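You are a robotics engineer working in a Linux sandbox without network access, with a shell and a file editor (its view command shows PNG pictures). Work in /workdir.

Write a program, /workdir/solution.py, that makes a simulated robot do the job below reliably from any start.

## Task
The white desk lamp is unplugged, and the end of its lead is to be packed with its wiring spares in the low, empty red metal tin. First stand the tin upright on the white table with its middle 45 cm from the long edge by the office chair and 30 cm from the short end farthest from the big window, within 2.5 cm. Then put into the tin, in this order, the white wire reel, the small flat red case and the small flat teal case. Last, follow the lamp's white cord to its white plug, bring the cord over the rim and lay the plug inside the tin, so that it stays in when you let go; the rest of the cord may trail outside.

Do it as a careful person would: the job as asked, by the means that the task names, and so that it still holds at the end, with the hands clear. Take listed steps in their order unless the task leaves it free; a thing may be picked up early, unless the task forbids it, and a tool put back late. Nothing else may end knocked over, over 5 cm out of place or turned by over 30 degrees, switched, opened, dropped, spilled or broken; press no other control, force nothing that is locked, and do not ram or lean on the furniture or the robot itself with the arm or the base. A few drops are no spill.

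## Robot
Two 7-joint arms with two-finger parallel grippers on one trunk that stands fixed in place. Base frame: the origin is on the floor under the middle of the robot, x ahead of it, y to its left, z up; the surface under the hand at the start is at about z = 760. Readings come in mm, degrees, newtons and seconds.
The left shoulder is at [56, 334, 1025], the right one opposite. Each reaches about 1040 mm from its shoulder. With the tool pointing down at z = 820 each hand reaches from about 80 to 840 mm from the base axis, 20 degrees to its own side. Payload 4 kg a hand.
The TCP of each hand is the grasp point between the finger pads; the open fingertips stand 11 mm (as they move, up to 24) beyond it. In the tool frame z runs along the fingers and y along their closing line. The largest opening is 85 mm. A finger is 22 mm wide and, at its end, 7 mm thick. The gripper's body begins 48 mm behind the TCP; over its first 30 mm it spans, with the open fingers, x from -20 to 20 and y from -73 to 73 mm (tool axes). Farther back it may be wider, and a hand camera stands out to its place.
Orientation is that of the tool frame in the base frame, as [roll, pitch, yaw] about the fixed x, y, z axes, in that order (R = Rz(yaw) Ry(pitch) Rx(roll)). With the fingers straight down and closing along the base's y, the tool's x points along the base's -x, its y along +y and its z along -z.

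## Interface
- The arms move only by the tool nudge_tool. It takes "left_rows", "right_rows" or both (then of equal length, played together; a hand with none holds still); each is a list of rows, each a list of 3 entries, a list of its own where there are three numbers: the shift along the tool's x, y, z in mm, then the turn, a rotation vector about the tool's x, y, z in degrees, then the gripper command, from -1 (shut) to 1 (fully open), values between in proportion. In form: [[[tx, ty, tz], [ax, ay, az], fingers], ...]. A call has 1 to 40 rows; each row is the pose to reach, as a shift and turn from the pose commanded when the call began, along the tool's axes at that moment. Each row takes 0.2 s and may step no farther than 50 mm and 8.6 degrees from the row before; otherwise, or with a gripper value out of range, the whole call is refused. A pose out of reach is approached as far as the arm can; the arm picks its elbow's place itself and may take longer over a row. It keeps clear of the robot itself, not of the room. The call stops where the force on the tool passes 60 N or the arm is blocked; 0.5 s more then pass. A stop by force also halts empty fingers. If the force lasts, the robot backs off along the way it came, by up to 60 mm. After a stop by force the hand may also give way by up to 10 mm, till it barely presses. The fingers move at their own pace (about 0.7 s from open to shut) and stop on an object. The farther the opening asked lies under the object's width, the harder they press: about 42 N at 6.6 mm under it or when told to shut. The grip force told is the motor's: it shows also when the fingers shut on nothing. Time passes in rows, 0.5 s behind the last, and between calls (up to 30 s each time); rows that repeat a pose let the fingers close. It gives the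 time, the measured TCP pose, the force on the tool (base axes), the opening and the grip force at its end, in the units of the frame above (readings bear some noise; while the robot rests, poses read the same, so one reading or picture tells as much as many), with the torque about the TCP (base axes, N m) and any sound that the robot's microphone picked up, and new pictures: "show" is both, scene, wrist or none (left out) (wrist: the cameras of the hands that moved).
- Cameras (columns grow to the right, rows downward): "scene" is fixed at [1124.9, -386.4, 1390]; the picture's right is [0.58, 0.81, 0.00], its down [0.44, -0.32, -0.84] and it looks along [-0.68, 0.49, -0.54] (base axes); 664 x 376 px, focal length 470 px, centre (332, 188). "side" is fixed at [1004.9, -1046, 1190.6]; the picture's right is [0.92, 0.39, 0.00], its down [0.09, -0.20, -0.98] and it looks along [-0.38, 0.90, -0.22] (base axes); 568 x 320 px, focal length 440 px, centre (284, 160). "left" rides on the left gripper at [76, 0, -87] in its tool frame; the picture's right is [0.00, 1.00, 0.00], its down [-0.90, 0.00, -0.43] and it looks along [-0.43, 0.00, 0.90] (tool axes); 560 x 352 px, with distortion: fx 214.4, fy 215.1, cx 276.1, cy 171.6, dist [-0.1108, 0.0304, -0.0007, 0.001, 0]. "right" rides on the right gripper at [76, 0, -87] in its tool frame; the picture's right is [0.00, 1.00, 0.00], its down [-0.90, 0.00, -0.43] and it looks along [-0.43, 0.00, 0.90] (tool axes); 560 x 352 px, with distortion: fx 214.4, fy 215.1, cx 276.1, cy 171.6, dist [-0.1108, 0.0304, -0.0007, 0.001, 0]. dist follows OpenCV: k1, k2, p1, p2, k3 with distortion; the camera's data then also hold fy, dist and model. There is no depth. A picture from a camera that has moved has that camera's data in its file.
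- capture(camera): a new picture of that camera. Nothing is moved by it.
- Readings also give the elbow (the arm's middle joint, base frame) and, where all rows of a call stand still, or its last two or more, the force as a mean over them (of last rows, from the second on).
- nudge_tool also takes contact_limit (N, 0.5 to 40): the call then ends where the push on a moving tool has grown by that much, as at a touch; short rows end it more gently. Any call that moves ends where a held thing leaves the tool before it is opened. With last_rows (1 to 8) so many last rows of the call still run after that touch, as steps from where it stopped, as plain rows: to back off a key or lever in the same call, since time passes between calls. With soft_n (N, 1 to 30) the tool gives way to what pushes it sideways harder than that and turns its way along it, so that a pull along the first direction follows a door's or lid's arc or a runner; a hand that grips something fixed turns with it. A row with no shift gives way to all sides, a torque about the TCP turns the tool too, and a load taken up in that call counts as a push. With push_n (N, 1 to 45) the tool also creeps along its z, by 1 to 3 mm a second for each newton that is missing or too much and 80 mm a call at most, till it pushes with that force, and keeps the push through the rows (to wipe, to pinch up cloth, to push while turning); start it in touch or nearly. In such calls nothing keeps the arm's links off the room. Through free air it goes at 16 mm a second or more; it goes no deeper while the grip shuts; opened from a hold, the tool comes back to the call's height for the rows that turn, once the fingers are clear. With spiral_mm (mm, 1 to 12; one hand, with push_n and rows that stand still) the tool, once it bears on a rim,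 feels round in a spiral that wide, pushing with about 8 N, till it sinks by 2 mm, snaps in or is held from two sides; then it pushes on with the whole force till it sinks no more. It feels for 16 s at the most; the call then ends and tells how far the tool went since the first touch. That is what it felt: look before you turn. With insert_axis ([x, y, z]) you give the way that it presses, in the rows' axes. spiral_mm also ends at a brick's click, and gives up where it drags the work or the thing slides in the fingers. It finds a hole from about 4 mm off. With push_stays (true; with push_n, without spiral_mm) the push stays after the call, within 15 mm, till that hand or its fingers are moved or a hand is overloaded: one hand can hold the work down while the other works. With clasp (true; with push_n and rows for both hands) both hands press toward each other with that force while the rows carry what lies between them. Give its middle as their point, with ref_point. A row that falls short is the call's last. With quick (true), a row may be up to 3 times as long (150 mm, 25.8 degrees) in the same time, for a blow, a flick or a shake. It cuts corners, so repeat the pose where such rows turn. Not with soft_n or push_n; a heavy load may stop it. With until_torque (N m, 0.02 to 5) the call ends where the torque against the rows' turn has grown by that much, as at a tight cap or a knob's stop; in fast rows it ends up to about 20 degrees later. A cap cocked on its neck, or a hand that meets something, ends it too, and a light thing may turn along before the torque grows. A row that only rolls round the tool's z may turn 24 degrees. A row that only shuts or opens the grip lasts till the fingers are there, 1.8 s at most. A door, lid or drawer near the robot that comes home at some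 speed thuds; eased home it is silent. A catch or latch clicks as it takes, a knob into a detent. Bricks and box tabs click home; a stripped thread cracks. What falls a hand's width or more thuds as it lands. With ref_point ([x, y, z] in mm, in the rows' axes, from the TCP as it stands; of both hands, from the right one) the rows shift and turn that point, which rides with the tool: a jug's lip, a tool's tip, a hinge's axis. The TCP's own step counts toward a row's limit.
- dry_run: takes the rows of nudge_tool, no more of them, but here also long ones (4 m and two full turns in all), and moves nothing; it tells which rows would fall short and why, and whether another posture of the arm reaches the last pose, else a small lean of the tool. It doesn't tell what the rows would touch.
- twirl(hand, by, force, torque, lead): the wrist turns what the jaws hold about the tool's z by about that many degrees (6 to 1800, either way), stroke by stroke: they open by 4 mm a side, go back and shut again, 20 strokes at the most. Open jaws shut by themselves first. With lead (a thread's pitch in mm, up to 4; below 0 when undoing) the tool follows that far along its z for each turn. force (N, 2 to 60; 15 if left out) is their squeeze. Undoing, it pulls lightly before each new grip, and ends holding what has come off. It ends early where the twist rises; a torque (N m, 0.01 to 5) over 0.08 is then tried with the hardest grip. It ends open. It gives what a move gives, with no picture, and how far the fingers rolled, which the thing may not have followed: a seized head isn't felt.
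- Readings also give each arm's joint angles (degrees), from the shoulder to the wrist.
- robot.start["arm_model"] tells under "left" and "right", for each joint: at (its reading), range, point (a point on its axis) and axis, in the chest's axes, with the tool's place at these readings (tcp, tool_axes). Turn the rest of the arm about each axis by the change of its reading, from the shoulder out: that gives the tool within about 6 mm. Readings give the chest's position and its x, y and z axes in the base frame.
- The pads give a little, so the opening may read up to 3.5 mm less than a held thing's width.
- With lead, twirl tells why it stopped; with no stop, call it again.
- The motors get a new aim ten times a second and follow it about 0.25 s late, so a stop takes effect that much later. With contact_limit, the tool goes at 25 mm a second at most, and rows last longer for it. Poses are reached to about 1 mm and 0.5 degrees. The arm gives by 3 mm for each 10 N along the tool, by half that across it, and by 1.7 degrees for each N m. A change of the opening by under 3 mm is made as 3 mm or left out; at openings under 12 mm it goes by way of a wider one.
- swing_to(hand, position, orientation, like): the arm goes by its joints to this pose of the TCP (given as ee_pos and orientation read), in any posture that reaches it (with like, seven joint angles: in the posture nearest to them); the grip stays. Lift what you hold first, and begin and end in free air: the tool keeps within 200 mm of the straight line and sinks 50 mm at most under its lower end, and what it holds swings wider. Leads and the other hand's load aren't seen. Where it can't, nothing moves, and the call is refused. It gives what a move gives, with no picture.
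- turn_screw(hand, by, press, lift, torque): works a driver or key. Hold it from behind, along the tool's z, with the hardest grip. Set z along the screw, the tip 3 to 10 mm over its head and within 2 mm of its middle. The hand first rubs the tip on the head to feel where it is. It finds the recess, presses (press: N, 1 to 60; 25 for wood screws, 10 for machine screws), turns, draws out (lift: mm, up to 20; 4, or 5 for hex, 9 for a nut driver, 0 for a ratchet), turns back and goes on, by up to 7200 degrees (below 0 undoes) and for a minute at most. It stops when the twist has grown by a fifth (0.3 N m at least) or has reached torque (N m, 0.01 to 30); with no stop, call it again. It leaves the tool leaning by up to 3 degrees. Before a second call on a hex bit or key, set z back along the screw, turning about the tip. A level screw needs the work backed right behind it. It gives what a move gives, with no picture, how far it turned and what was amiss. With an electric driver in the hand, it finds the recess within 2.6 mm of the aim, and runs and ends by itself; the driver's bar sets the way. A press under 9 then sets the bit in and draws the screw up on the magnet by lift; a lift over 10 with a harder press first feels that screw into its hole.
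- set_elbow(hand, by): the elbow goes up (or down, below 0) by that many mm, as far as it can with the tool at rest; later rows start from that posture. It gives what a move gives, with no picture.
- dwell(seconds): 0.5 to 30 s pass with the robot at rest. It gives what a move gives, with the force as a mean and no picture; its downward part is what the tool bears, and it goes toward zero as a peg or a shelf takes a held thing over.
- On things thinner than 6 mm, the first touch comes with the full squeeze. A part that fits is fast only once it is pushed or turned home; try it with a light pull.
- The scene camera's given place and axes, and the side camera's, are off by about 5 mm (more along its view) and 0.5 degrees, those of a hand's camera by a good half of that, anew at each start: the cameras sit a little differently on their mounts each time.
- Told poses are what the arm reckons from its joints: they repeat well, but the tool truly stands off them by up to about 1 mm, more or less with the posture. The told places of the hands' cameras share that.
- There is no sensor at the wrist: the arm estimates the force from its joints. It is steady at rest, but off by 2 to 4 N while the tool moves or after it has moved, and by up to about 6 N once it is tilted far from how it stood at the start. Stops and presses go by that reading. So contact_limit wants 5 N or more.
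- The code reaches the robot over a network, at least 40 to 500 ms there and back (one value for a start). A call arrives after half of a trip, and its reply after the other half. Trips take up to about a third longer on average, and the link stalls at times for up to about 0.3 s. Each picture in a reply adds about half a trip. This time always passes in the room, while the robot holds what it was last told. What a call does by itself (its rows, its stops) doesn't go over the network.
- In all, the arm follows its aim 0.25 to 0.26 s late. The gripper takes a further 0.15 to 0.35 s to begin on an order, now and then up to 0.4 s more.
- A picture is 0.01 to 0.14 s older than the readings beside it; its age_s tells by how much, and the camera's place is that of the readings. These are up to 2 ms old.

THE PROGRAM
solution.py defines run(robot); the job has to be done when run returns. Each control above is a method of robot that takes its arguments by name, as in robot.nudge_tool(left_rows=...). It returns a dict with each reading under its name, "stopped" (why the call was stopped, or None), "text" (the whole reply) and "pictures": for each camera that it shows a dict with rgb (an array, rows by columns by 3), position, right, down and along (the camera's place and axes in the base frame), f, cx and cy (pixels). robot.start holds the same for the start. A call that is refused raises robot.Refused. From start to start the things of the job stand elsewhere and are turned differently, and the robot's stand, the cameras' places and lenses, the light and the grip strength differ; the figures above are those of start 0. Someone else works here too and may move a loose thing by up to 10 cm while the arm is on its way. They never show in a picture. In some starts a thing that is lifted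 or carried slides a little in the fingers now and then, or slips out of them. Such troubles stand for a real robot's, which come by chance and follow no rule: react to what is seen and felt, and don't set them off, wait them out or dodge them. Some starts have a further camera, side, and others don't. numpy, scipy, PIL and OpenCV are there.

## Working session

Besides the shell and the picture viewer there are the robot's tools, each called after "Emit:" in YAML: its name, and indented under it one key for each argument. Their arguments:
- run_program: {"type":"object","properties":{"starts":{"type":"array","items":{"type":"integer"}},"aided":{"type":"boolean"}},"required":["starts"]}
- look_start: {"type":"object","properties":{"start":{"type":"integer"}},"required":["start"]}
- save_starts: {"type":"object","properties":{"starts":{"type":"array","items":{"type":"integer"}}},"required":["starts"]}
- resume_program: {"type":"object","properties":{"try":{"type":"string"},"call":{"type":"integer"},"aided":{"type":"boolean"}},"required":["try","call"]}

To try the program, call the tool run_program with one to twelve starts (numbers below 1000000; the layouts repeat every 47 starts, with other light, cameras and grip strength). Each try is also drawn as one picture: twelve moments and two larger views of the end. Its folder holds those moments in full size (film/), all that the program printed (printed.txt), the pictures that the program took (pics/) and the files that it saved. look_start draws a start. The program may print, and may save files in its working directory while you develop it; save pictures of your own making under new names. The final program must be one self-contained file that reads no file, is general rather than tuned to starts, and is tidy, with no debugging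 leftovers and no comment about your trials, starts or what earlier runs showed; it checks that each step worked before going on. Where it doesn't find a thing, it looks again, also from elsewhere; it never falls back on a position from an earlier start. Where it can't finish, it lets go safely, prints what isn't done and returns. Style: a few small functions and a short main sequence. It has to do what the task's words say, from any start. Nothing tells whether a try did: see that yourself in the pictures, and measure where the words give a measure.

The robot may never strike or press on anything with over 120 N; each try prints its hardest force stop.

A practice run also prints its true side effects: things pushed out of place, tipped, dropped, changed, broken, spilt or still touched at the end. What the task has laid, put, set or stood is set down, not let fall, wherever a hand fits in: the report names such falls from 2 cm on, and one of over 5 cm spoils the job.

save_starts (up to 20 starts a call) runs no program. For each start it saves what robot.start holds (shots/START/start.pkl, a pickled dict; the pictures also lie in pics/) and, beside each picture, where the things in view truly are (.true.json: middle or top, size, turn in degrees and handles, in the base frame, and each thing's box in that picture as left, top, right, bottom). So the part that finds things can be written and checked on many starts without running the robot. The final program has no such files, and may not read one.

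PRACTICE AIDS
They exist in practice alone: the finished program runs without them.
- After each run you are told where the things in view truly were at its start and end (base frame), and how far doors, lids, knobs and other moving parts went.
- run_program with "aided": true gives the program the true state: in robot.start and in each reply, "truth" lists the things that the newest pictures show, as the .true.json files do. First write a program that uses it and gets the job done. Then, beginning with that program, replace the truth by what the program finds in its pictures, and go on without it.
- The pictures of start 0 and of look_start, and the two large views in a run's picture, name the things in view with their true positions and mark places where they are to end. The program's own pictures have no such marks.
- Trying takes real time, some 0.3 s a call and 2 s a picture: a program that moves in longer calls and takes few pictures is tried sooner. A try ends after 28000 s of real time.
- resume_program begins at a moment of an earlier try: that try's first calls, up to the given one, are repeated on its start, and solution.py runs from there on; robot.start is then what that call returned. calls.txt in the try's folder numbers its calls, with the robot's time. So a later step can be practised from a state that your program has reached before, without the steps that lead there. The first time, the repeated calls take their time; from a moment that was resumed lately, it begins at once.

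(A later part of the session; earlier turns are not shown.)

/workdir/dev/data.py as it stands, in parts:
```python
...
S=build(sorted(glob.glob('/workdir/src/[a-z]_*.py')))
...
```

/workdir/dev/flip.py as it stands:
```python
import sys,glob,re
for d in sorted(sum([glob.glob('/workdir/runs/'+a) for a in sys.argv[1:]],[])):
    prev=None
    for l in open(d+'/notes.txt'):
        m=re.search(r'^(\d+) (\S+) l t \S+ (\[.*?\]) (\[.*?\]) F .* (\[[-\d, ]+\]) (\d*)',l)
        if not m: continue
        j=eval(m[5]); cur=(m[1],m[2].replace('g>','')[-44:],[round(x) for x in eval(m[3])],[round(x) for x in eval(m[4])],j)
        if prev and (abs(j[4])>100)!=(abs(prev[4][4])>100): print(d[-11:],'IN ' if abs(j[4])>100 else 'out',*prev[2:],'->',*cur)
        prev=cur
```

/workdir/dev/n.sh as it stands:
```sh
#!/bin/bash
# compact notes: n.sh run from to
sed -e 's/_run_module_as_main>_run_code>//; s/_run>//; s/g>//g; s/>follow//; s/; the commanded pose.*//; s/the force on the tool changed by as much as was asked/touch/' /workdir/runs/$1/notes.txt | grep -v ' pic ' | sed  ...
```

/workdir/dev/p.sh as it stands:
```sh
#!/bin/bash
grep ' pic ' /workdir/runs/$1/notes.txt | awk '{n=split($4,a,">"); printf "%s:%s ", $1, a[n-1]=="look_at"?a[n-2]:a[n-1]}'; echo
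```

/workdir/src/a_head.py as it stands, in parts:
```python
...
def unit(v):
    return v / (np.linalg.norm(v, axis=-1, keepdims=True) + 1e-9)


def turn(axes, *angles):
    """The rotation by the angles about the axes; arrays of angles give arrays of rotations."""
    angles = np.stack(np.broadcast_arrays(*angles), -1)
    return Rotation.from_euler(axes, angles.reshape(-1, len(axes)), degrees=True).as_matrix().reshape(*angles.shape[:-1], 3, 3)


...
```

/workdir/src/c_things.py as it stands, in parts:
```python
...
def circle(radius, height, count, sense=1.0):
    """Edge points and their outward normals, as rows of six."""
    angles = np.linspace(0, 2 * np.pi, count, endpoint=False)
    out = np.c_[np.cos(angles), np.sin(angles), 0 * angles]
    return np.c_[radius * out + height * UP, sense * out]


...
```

View /workdir/tmp/a.png

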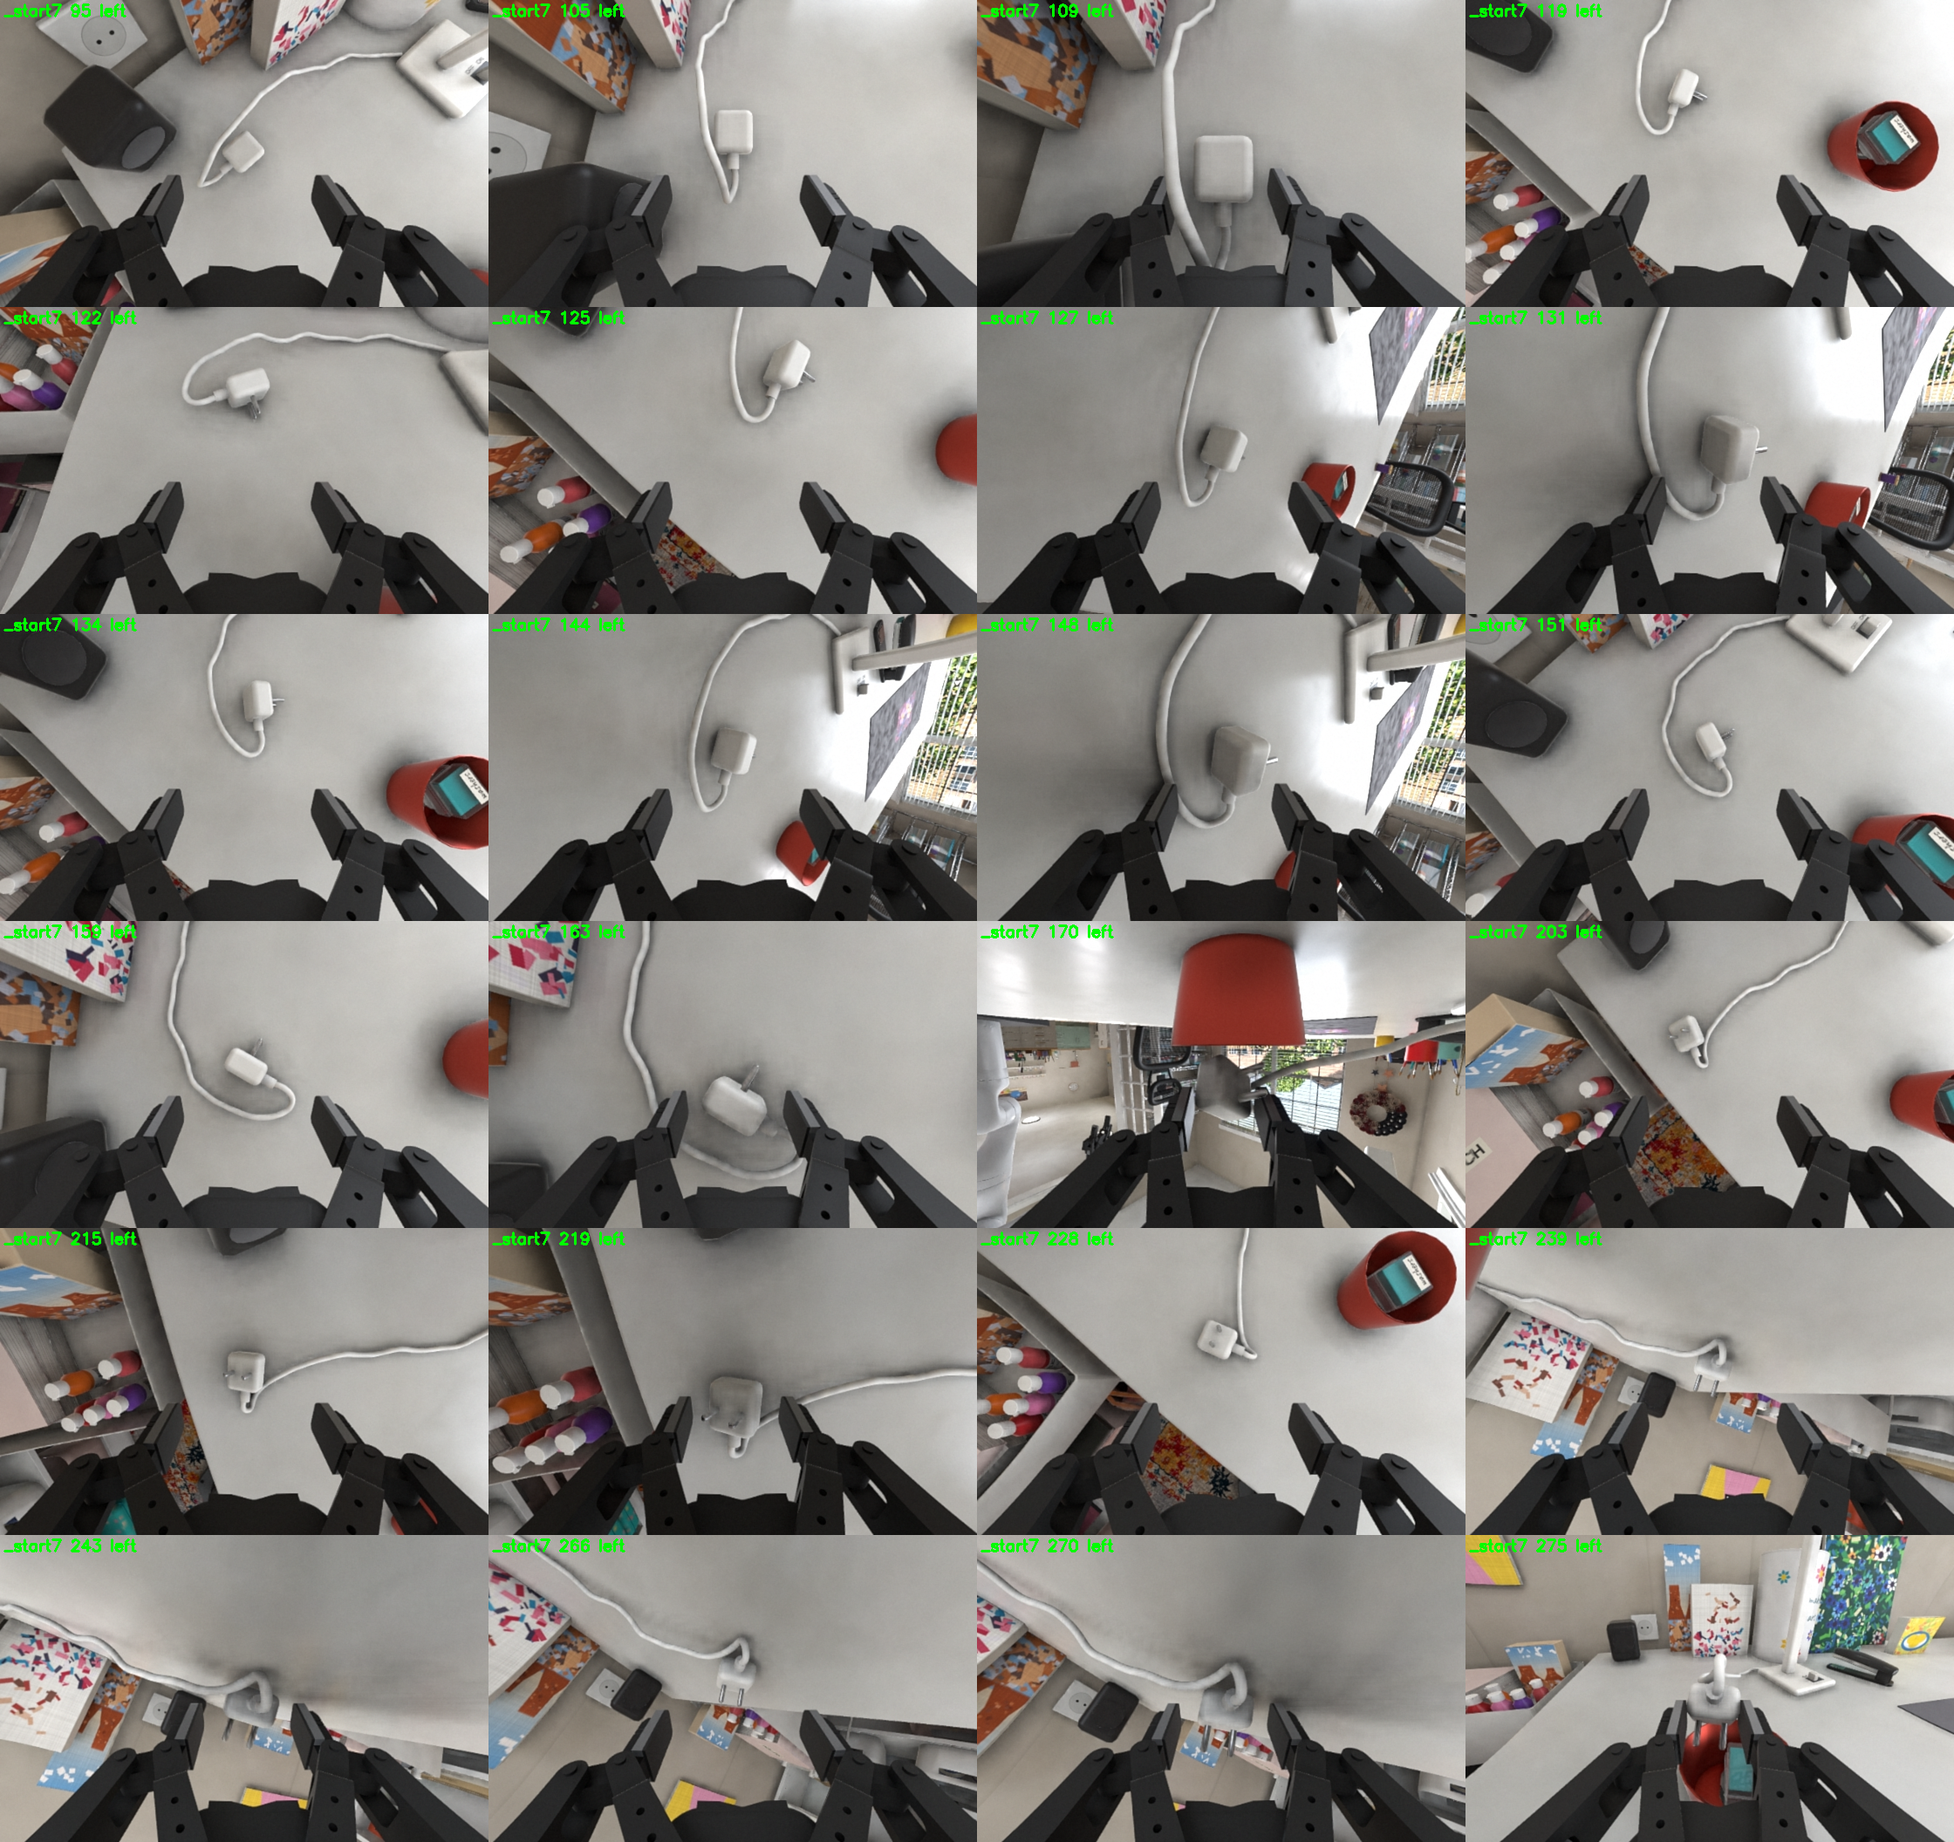

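```bash
cd /workdir/dev; cat t25.py; ./n.sh 009_start1 | grep -n -B6 -A2 TROUBLE | cut -c1-170; ./p.sh 009_start8;  ./p.sh 009_start12; ./p.sh 009_start1; python flip.py '009_*' | cut -c1-200 | head
```

```text
from data import *
from itertools import product
def box(P,c,h,r):
    q=np.abs(P-c)-h+r; return np.linalg.norm(np.maximum(q,0),axis=-1)+np.minimum(q.max(-1),0)-r
core=S.PLUG_HALF-5.5
g=np.array([p for p in product(np.linspace(-1,1,9),np.linspace(-1,1,5),np.linspace(-1,1,3)) if np.abs(p).max()==1])*core
B=np.r_[np.c_[g,[5.5]*len(g)],[(0,y,z,2) for y in(-9.5,9.5) for z in(-16,-22,-29)],[(x,0,2.5,4.4) for x in (22,27,31)],[(x,0,2.5,2.7) for x in (36,41)]]
def free(P,r,off,pen):
    rad=np.hypot(P[...,0],P[...,1]); z=P[...,2]
    wall=np.where(z<60,38+.115*z-rad,np.hypot(np.maximum(44.9-rad,0),z-60))
    d=np.minimum.reduce([wall,box(P,[off[2],0,45],np.array([19,25,7]),1.5),box(P,[off[1],0,31],np.array([19,25,7]),1.5),np.maximum(np.hypot(P[...,0]-off[0],P[...,1])-24,z-24)])
    return (d-r).min(-1)>-pen
for off,pen in [((14,13.3,16.2),0.3)]:
  print('rows dip, cols yaw: z_c(x)')
  for dip in (-15,0,10,20,30,40,50,65,90):
    row=[]
    for yaw in (0,15,30,45,60,75,90,105,135,180):
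        best=(99,0,0,0)
        for roll in (0,):
            R=S.turn('ZYX',yaw,-dip,roll); Q=B[:,:3]@R.T
            XY=np.array(list(product(np.arange(-30,-8,1.),np.arange(-16,16.1,2))))
            for z in np.arange(70,36,-1.):
                ok=free(Q+np.c_[XY,[z]*len(XY)][:,None],B[:,3],off,pen)
                if not ok.any(): break
                XY=XY[ok] if ok.sum()<3 else XY; k=XY[ok].mean(0) if len(ok)==len(XY) else XY.mean(0)
                best=(z,*k)
        row.append('%2d(%3d,%3d)'%best[:3])
    print('%3d'%dip,*row)
15-bare [2.2] 0.6
16->> plan_move tin
17-   plan ('left', 34, 0.0, [300.0, 450.0, 0.0], 'mark', 25.4) 
18-14 stand_tin>take>travel>move l t 41.8 [670.9, 176.6, 880.8] [170.7, -15.4, -12.3] F [-0.3, 0.4, -0.1] w 85.3 0.0 [11, 42, 4, 80, -18, 45, 16] 1338  
19-   fit tin 1 4 [677.9 109.7] err [ 2.9 61.7] 0.0
20-   fit tin 3 109 [677.2  49.9] err [2.2 1.9] 0.0
21:TROUBLE the tin isn't as it was last seen
22->> stand_tin
23-16 stand_tin>look_at>travel>move l t 44.2 [706.2, 88.2, 926.3] [-179.9, -29.2, -20.7] F [0.2, 1.5, -1.1] w 85.3 0.1 [26, 39, 9, 81, -12, 32, 9] 1351  
24-bare [2.1] 0.6
25->> plan_move tin
26-   plan ('left', 34, 0.0, [300.0, 450.0, 0.0], 'mark', 25.2) 
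27-18 stand_tin>take>travel>move l t 46.8 [627.1, 10.7, 880.9] [-170.7, -14.9, -32.5] F [-0.4, 0.9, -1.0] w 85.3 0.1 [42, 45, 16, 74, -2, 47, 0] 1322  
28-   fit tin 1 117 [677.7  28.3] err [ 1.7 -0.7] 0.0
29-   fit tin 3 121 [677.9  27.6] err [ 1.9 -1.4] 0.0
30:TROUBLE the tin isn't as it was last seen
31->> stand_tin
32-20 stand_tin>look_at>travel>move l t 49.5 [664.6, 102.1, 908.2] [179.7, -45.5, -20.9] F [0.3, 0.9, -1.0] w 85.3 0.1 [18, 34, -4, 109, -7, -8, 8] 1374  
0: 4:search 6:cord_views 8:cord_views 10:cord_views 12:stand_tin 14:take 18:take 26:check_tin 28:take 32:take 40:take 44:take 49:pack 55:check_tin 57:take 61:take 66:pack 72:check_tin 76:take 80:take 89:take 93:take 98:pack 104:check_tin 106:inspect_plug 110:inspect_plug 112:inspect_plug 115:take 119:take 124:inspect_plug 126:inspect_plug 128:inspect_plug 131:inspect_plug 134:inspect_plug 136:inspect_plug 139:inspect_plug 141:inspect_plug 145:inspect_plug 147:inspect_plug 150:inspect_plug 154:inspect_plug 156:inspect_plug 160:inspect_plug 162:inspect_plug 
0: 4:search 6:cord_views 8:cord_views 10:cord_views 12:stand_tin 14:take 18:take 29:check_tin 31:take 35:take 40:pack 46:check_tin 48:take 52:take 57:pack 63:check_tin 66:take 70:take 79:take 83:take 89:pack 95:check_tin 97:inspect_plug 100:inspect_plug 102:inspect_plug 104:take 108:take 118:inspect_plug 121:inspect_plug 127:inspect_plug 131:take 135:take 138:inspect_plug 142:inspect_plug 147:inspect_plug 150:take 154:take 160:lay_plug 163:lay_plug 168:check_tin 171:plug_in_tin 174:plug_in_tin 
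0: 4:search 6:cord_views 8:cord_views 10:cord_views 13:stand_tin 15:take 17:stand_tin 19:take 21:stand_tin 23:take 27:take 35:check_tin 37:take 41:take 47:pack 53:check_tin 55:take 59:take 65:pack 71:check_tin 73:take 77:take 86:take 90:take 96:pack 102:check_tin 105:inspect_plug 108:inspect_plug 110:inspect_plug 112:take 116:take 127:inspect_plug 130:inspect_plug 133:inspect_plug 137:take 141:take 146:lay_plug 149:lay_plug 154:check_tin 157:plug_in_tin 160:plug_in_tin 
/009_start1 IN  [692, 38, 867] [-180, -61, 34] [56, 62, 18, 71, 57, 56, -120] -> 158 ay_pluplug_in_tin>look_at>travel>move>follow [731, 148, 866] [-180, -60, -75] [-31, 76, -58, 69, 173, -42, -88]
009_start12 IN  [725, 0, 866] [-180, -61, 33] [56, 68, 20, 57, 50, 58, -110] -> 172 ay_pluplug_in_tin>look_at>travel>move>follow [769, 107, 867] [-180, -61, -78] [-22, 77, -54, 55, 169, -50, -88]
/009_start7 IN  [737, 114, 899] [180, 72, 94] [-15, 73, -24, 52, -53, 72, -62] -> 172 work>recover>set_down>travel>move>follow [802, 365, 899] [-179, 72, -99] [22, 91, 60, 3, -168, -98, -95]
/009_start7 out [498, 83, 1032] [-176, -38, -39] [4, 8, -27, 116, -175, -19, -176] -> 186 work>stand_tin>take>unwind>swing_home [430, 260, 1080] [180, -15, 0] [-1, -1, -14, 103, 3, 63, -14]
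/009_start7 IN  [730, 342, 900] [180, -48, 53] [26, 49, 16, 81, 49, 45, -104] -> 209 esh_pluinspect_plulook_at>travel>move>follow [687, 498, 946] [180, -41, -27] [-12, 40, 31, 88, 108, -58, -77]
/009_start7 out [431, 260, 1080] [-180, -16, 0] [103, 18, 113, 105, 159, -67, -166] -> 212 work>lay_plutake>unwind>swing_home [430, 260, 1080] [-180, -15, 0] [25, -2, 11, 104, 4, 63, -15]
/009_start7 IN  [610, 206, 818] [-180, -48, 40] [49, 50, 20, 104, 64, 35, -134] -> 233 esh_pluinspect_plulook_at>travel>move>follow [464, 371, 939] [-180, -31, -39] [-75, 27, -64, 122, 176, -27, -120]
/009_start7 out [428, 259, 1079] [-180, -16, 0] [81, 43, 124, 106, 134, -88, -136] -> 237 work>lay_plutake>unwind>swing_home [430, 260, 1080] [-180, -15, 0] [17, -1, 4, 104, 4, 63, -15]
/009_start7 IN  [610, 217, 818] [-180, -47, 42] [48, 50, 20, 104, 64, 35, -134] -> 259 ind_pluinspect_plulook_at>travel>move>follow [462, 378, 941] [-180, -31, -39] [-77, 27, -65, 122, 177, -28, -120]
/009_start7 out [428, 258, 1079] [-180, -15, 0] [81, 43, 123, 106, 134, -88, -136] -> 263 work>lay_plutake>unwind>swing_home [430, 261, 1080] [180, -15, 0] [19, -2, 5, 104, 4, 63, -15]
```

```bash
cd /workdir/dev; cat > t27.py <<'E'
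from data import *
from itertools import product
import time
def skin():
    rng=np.random.default_rng(0)
    around = rng.uniform(-1, 1, (6000, 3)) * (S.PLUG_HALF + 1)
    core = np.clip(around, 5.5 - S.PLUG_HALF, S.PLUG_HALF - 5.5)
    shell = np.abs(np.linalg.norm(around - core, axis=1) - 5.5) < 1
    body=(core + 5.5 * S.unit(around - core))[shell]
    sleeve=np.concatenate([S.circle(4.4 if x<35 else 2.3,x,16)[:,[2,0,1]] for x in range(21,44,2)])+[0,0,2.5]
    pins=np.concatenate([S.circle(2,z,4)[:,:3]+[0,y,0] for y in(-9.5,9.5) for z in range(-31,-12,3)])
    return body,sleeve,pins
b,s,p=skin(); print(len(b),len(s),len(p))
P=np.r_[b[::5],s[::3],p]
def floor(x,y): return np.maximum(np.clip((np.hypot(x,y)-38)/0.115,20,60),np.clip(52+(x+3)*8,20,52))
XY=np.array(list(product(np.arange(-30,-9,2.),np.arange(-9,9.1,3))))
for roll in (0,30,60,90,120,150,180):
  print('roll',roll)
  for dip in (-15,0,15,30,45,60,75):
    row=[]
    for yaw in range(-180,180,30):
        Q=P@S.turn('ZYX',yaw,-dip,roll).T
        h=(floor(Q[:,0]+XY[:,:1],Q[:,1]+XY[:,1:])-Q[:,2]).max(1); k=h.argmin()
        row.append('%2d(%3d,%2d)'%(h[k],*XY[k]))
    print('%3d'%dip,*row)
E
python t27.py
```

```text
1621 192 56
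roll 0
-15 70(-26, 0) 70(-24,-9) 70(-22,-9) 63(-22, 6) 63(-24,-6) 66(-22,-9) 62(-22, 0) 66(-22,-9) 65(-24, 3) 64(-20,-6) 70(-24,-3) 70(-24,-3)
  0 61(-22,-3) 63(-22,-3) 63(-20,-6) 59(-22, 0) 63(-20,-9) 63(-20,-3) 61(-22, 0) 63(-22,-9) 63(-22, 3) 59(-22,-3) 63(-20,-9) 63(-20,-6)
 15 60(-22, 0) 66(-22,-6) 65(-22, 3) 51(-22, 0) 60(-20,-9) 60(-20,-3) 58(-22,-3) 60(-20,-9) 61(-20,-3) 50(-22, 0) 64(-20,-9) 64(-20,-6)
 30 58(-22, 0) 64(-22,-6) 63(-24, 6) 54(-22,-3) 68(-22,-9) 69(-24, 0) 63(-22,-6) 69(-24,-9) 68(-22,-3) 52(-22, 0) 64(-24,-9) 65(-22,-6)
 45 64(-18, 0) 68(-18,-3) 66(-22, 9) 56(-22,-3) 73(-24,-9) 73(-28, 9) 71(-28, 0) 73(-26,-9) 72(-26,-3) 54(-22, 0) 67(-22,-9) 69(-18,-6)
 60 68(-14,-3) 70(-14,-6) 69(-20, 9) 57(-22, 3) 69(-22,-9) 69(-22,-3) 69(-24,-3) 69(-22,-9) 69(-22, 0) 55(-22,-3) 69(-20,-9) 70(-14,-9)
 75 69(-14, 0) 69(-14, 0) 68(-20, 9) 57(-22, 3) 61(-22,-9) 61(-24, 6) 61(-26,-3) 61(-22,-9) 61(-22,-3) 56(-22,-6) 68(-20,-9) 69(-28,-3)
roll 30
-15 71(-26,-9) 71(-24,-9) 72(-26, 0) 72(-30, 6) 66(-24,-6) 63(-20,-6) 63(-22, 6) 67(-22,-6) 67(-18,-9) 66(-16,-6) 67(-14,-9) 71(-28, 0)
  0 63(-22,-6) 62(-20,-9) 70(-26,-3) 71(-30,-3) 71(-26,-9) 60(-20, 3) 64(-24, 3) 64(-22,-9) 64(-20,-9) 64(-16,-9) 66(-20, 3) 65(-24, 0)
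 15 56(-22,-3) 63(-20,-6) 66(-24, 6) 72(-30,-6) 72(-26,-9) 68(-22,-6) 62(-24, 3) 64(-22,-9) 63(-20,-3) 67(-16,-9) 69(-18, 0) 64(-22, 3)
 30 61(-20,-3) 65(-20,-3) 61(-24, 6) 71(-28,-9) 72(-24,-9) 70(-26, 6) 66(-24, 0) 62(-20,-9) 60(-20,-3) 66(-18,-9) 72(-16,-3) 67(-20, 9)
 45 64(-18, 0) 62(-22, 3) 62(-24,-3) 69(-24,-9) 70(-22,-6) 73(-28, 3) 72(-28, 3) 67(-22,-9) 57(-20,-3) 68(-18,-9) 74(-14,-9) 69(-16, 0)
 60 67(-14,-3) 66(-20, 6) 60(-26, 3) 64(-24,-9) 67(-24, 3) 69(-26, 0) 69(-24,-9) 69(-22,-9) 57(-20,-3) 70(-18,-9) 72(-14,-9) 68(-14, 0)
 75 69(-14, 0) 68(-18, 9) 59(-24, 6) 60(-24,-3) 62(-24,-3) 62(-26,-3) 62(-22,-9) 62(-20,-9) 55(-22,-3) 67(-24,-3) 69(-20,-9) 70(-30,-6)
roll 60
-15 72(-26,-9) 72(-22,-9) 74(-26,-3) 71(-28, 9) 65(-22,-3) 64(-20, 3) 64(-20,-6) 67(-20,-9) 68(-16,-9) 68(-14, 0) 68(-12,-6) 72(-28,-3)
  0 64(-24,-3) 64(-20,-9) 70(-24, 0) 71(-28, 0) 70(-24,-9) 64(-20,-6) 65(-22, 0) 63(-22,-9) 68(-16,-9) 66(-12,-6) 67(-16, 3) 66(-22, 6)
 15 62(-22,-3) 63(-20,-6) 62(-22, 9) 71(-28,-9) 74(-26,-3) 66(-22,-3) 64(-24, 0) 64(-22,-9) 65(-16,-9) 68(-14,-6) 68(-20, 3) 66(-22, 6)
 30 61(-20,-3) 63(-22, 0) 60(-22, 3) 71(-26,-9) 74(-24,-9) 71(-26, 3) 62(-22,-9) 62(-20,-9) 63(-16,-9) 67(-20,-9) 71(-18, 0) 68(-20, 6)
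 45 62(-20, 3) 62(-24, 3) 60(-24, 0) 67(-26,-9) 70(-26,-6) 70(-26,-6) 63(-22, 0) 59(-20,-3) 64(-18,-9) 66(-20,-9) 71(-16,-9) 71(-16, 0)
 60 64(-20, 9) 62(-26, 3) 60(-24,-6) 62(-26,-3) 65(-26,-6) 65(-22,-9) 65(-22,-3) 57(-20,-3) 65(-20,-6) 65(-20,-9) 72(-14,-9) 68(-14, 0)
 75 67(-20, 9) 59(-24, 6) 62(-26,-3) 57(-26, 3) 60(-26,-6) 60(-22,-9) 60(-20,-9) 56(-20,-6) 63(-22,-3) 64(-20,-9) 68(-30,-3) 68(-30,-6)
roll 90
-15 73(-26,-6) 73(-26,-9) 68(-12, 9) 63(-22, 9) 63(-24,-3) 66(-20,-9) 65(-20,-6) 70(-20,-9) 70(-16,-9) 70(-12,-9) 68(-12,-6) 73(-26,-3)
  0 65(-24, 0) 67(-22,-6) 63(-22, 9) 63(-28, 0) 63(-26,-9) 66(-22,-9) 66(-22,-6) 68(-22,-9) 68(-16,-9) 68(-12,-9) 69(-16, 3) 67(-22, 6)
 15 64(-20,-6) 67(-20,-6) 63(-24, 3) 63(-28, 0) 63(-26,-9) 64(-24,-9) 63(-24,-3) 63(-22,-9) 65(-16,-9) 71(-30,-3) 71(-26,-9) 69(-22, 6)
 30 61(-20,-3) 64(-20, 0) 61(-24, 6) 61(-28, 0) 61(-26,-9) 61(-22,-9) 61(-22, 0) 61(-22,-3) 63(-18,-9) 69(-30,-3) 69(-28,-9) 65(-20, 6)
 45 62(-22, 0) 61(-22, 0) 60(-24, 3) 60(-28, 0) 60(-24,-9) 60(-20,-9) 59(-20, 0) 58(-20,-3) 61(-18,-9) 68(-30,-3) 68(-28,-9) 65(-18, 6)
 60 61(-24, 3) 61(-24,-9) 58(-26, 6) 58(-28,-3) 58(-24,-9) 59(-20,-3) 57(-20, 0) 58(-20, 0) 61(-18,-9) 66(-30, 3) 66(-28,-9) 65(-20, 9)
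 75 62(-24, 6) 61(-26,-3) 53(-26, 3) 56(-28,-3) 56(-24,-9) 58(-20,-9) 56(-20,-6) 62(-20,-9) 63(-18,-9) 64(-30, 3) 64(-28,-9) 64(-26,-6)
roll 120
-15 74(-28, 0) 74(-30, 0) 67(-12, 9) 53(-22, 9) 56(-26,-3) 66(-24,-9) 66(-20,-9) 66(-20,-6) 66(-24, 6) 56(-16,-9) 63(-14,-9) 74(-26,-3)
  0 65(-24, 3) 65(-24,-3) 65(-24, 9) 55(-22, 9) 61(-26,-3) 63(-24,-9) 64(-24,-3) 67(-20,-9) 57(-20, 0) 55(-16,-9) 63(-20,-9) 67(-22,-3)
 15 64(-20,-6) 65(-24, 6) 58(-26, 3) 53(-24, 0) 58(-22,-9) 64(-22,-9) 64(-24,-3) 62(-22,-9) 56(-20,-6) 56(-16,-9) 58(-20,-3) 64(-20,-6)
 30 62(-20, 0) 61(-22, 6) 49(-26, 6) 52(-24,-9) 60(-20,-9) 62(-20,-6) 61(-22,-3) 60(-24, 3) 56(-20,-9) 57(-18,-9) 61(-22,-9) 63(-20,-9)
 45 62(-20,-9) 59(-22, 3) 50(-26, 3) 52(-24,-9) 60(-20,-9) 58(-20, 3) 61(-20,-3) 58(-22, 3) 56(-16,-9) 58(-20, 0) 59(-24, 0) 62(-24,-6)
 60 62(-24,-3) 59(-26, 9) 51(-26, 0) 53(-24,-9) 59(-20,-9) 56(-20,-3) 59(-20,-3) 58(-20,-3) 58(-16,-9) 60(-22,-9) 62(-24,-9) 61(-26, 0)
 75 61(-24,-9) 52(-24,-3) 52(-28,-3) 53(-24,-9) 54(-22,-3) 53(-22, 0) 62(-20,-9) 60(-20,-6) 60(-16,-9) 61(-22,-9) 63(-24,-9) 60(-26, 3)
roll 150
-15 75(-28, 3) 75(-30,-3) 66(-12, 9) 59(-22, 6) 61(-26,-3) 67(-26,-9) 67(-22,-9) 67(-20,-6) 67(-24, 3) 57(-20,-6) 61(-12,-9) 75(-26, 3)
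  0 66(-24, 3) 66(-26, 0) 64(-22, 9) 60(-20, 6) 63(-22,-6) 65(-24,-3) 64(-24,-3) 60(-20,-9) 59(-20, 3) 57(-18,-6) 62(-12,-9) 66(-14,-9)
 15 62(-22, 6) 61(-24, 0) 61(-24,-6) 54(-22, 0) 61(-20,-9) 65(-22,-3) 61(-22,-3) 59(-20,-9) 55(-18,-3) 54(-22, 0) 60(-22,-9) 63(-20,-6)
 30 61(-20, 0) 61(-26, 9) 60(-26,-6) 56(-22,-9) 60(-20,-9) 62(-20,-3) 60(-22, 3) 55(-20,-6) 53(-20, 3) 58(-22,-3) 62(-24,-9) 63(-22, 0)
 45 60(-22, 0) 55(-24, 3) 56(-26,-6) 56(-24,-9) 56(-20,-9) 60(-20,-6) 58(-20,-3) 50(-20,-6) 52(-20,-6) 51(-24, 3) 63(-26,-6) 63(-22,-9)
 60 60(-24,-3) 46(-24, 0) 52(-26,-6) 55(-24,-9) 54(-22,-3) 58(-20,-6) 55(-20, 0) 50(-18,-9) 53(-20,-9) 53(-24, 3) 59(-26, 0) 63(-26,-6)
 75 54(-24,-3) 49(-28, 3) 50(-26,-9) 57(-24,-3) 44(-22,-3) 62(-20,-9) 56(-20,-6) 56(-16,-9) 57(-20,-6) 57(-24, 3) 54(-24, 6) 62(-26,-3)
roll 180
-15 75(-30,-9) 75(-30,-9) 64(-12, 9) 63(-20, 6) 66(-24,-6) 67(-24, 0) 67(-26, 0) 67(-24,-6) 66(-24,-3) 63(-20,-6) 65(-12,-9) 75(-30,-9)
  0 64(-10,-9) 64(-14, 6) 63(-12, 9) 60(-20, 6) 63(-20,-6) 63(-20,-6) 60(-22, 0) 63(-20,-9) 63(-20,-3) 60(-20,-6) 63(-12,-9) 64(-14,-9)
 15 62(-22, 0) 65(-22,-3) 65(-22, 6) 53(-22, 3) 61(-20,-9) 60(-20,-3) 58(-22, 0) 59(-20,-9) 60(-20,-3) 53(-22,-3) 65(-22,-9) 65(-22,-3)
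 30 58(-22, 0) 62(-22,-9) 63(-24,-9) 54(-22,-3) 59(-20,-9) 58(-20,-3) 55(-20,-6) 58(-18,-9) 58(-20, 0) 50(-22, 0) 62(-24,-9) 63(-22,-3)
 45 56(-24, 0) 61(-24,-9) 61(-24,-6) 56(-22,-6) 57(-20,-9) 55(-20, 0) 51(-20,-3) 58(-18,-9) 58(-20, 0) 52(-22, 0) 59(-24,-6) 61(-26, 0)
 60 43(-24, 0) 58(-26,-9) 61(-26,-3) 51(-24,-3) 62(-20,-9) 53(-20,-3) 47(-20,-3) 54(-20,-9) 58(-22, 6) 48(-24, 3) 61(-24,-9) 58(-26, 3)
 75 47(-26,-3) 49(-24,-9) 55(-24,-6) 49(-24,-3) 55(-22,-3) 55(-20,-6) 53(-16, 0) 55(-20,-6) 55(-22, 3) 51(-24, 3) 63(-26, 0) 52(-26, 9)
```

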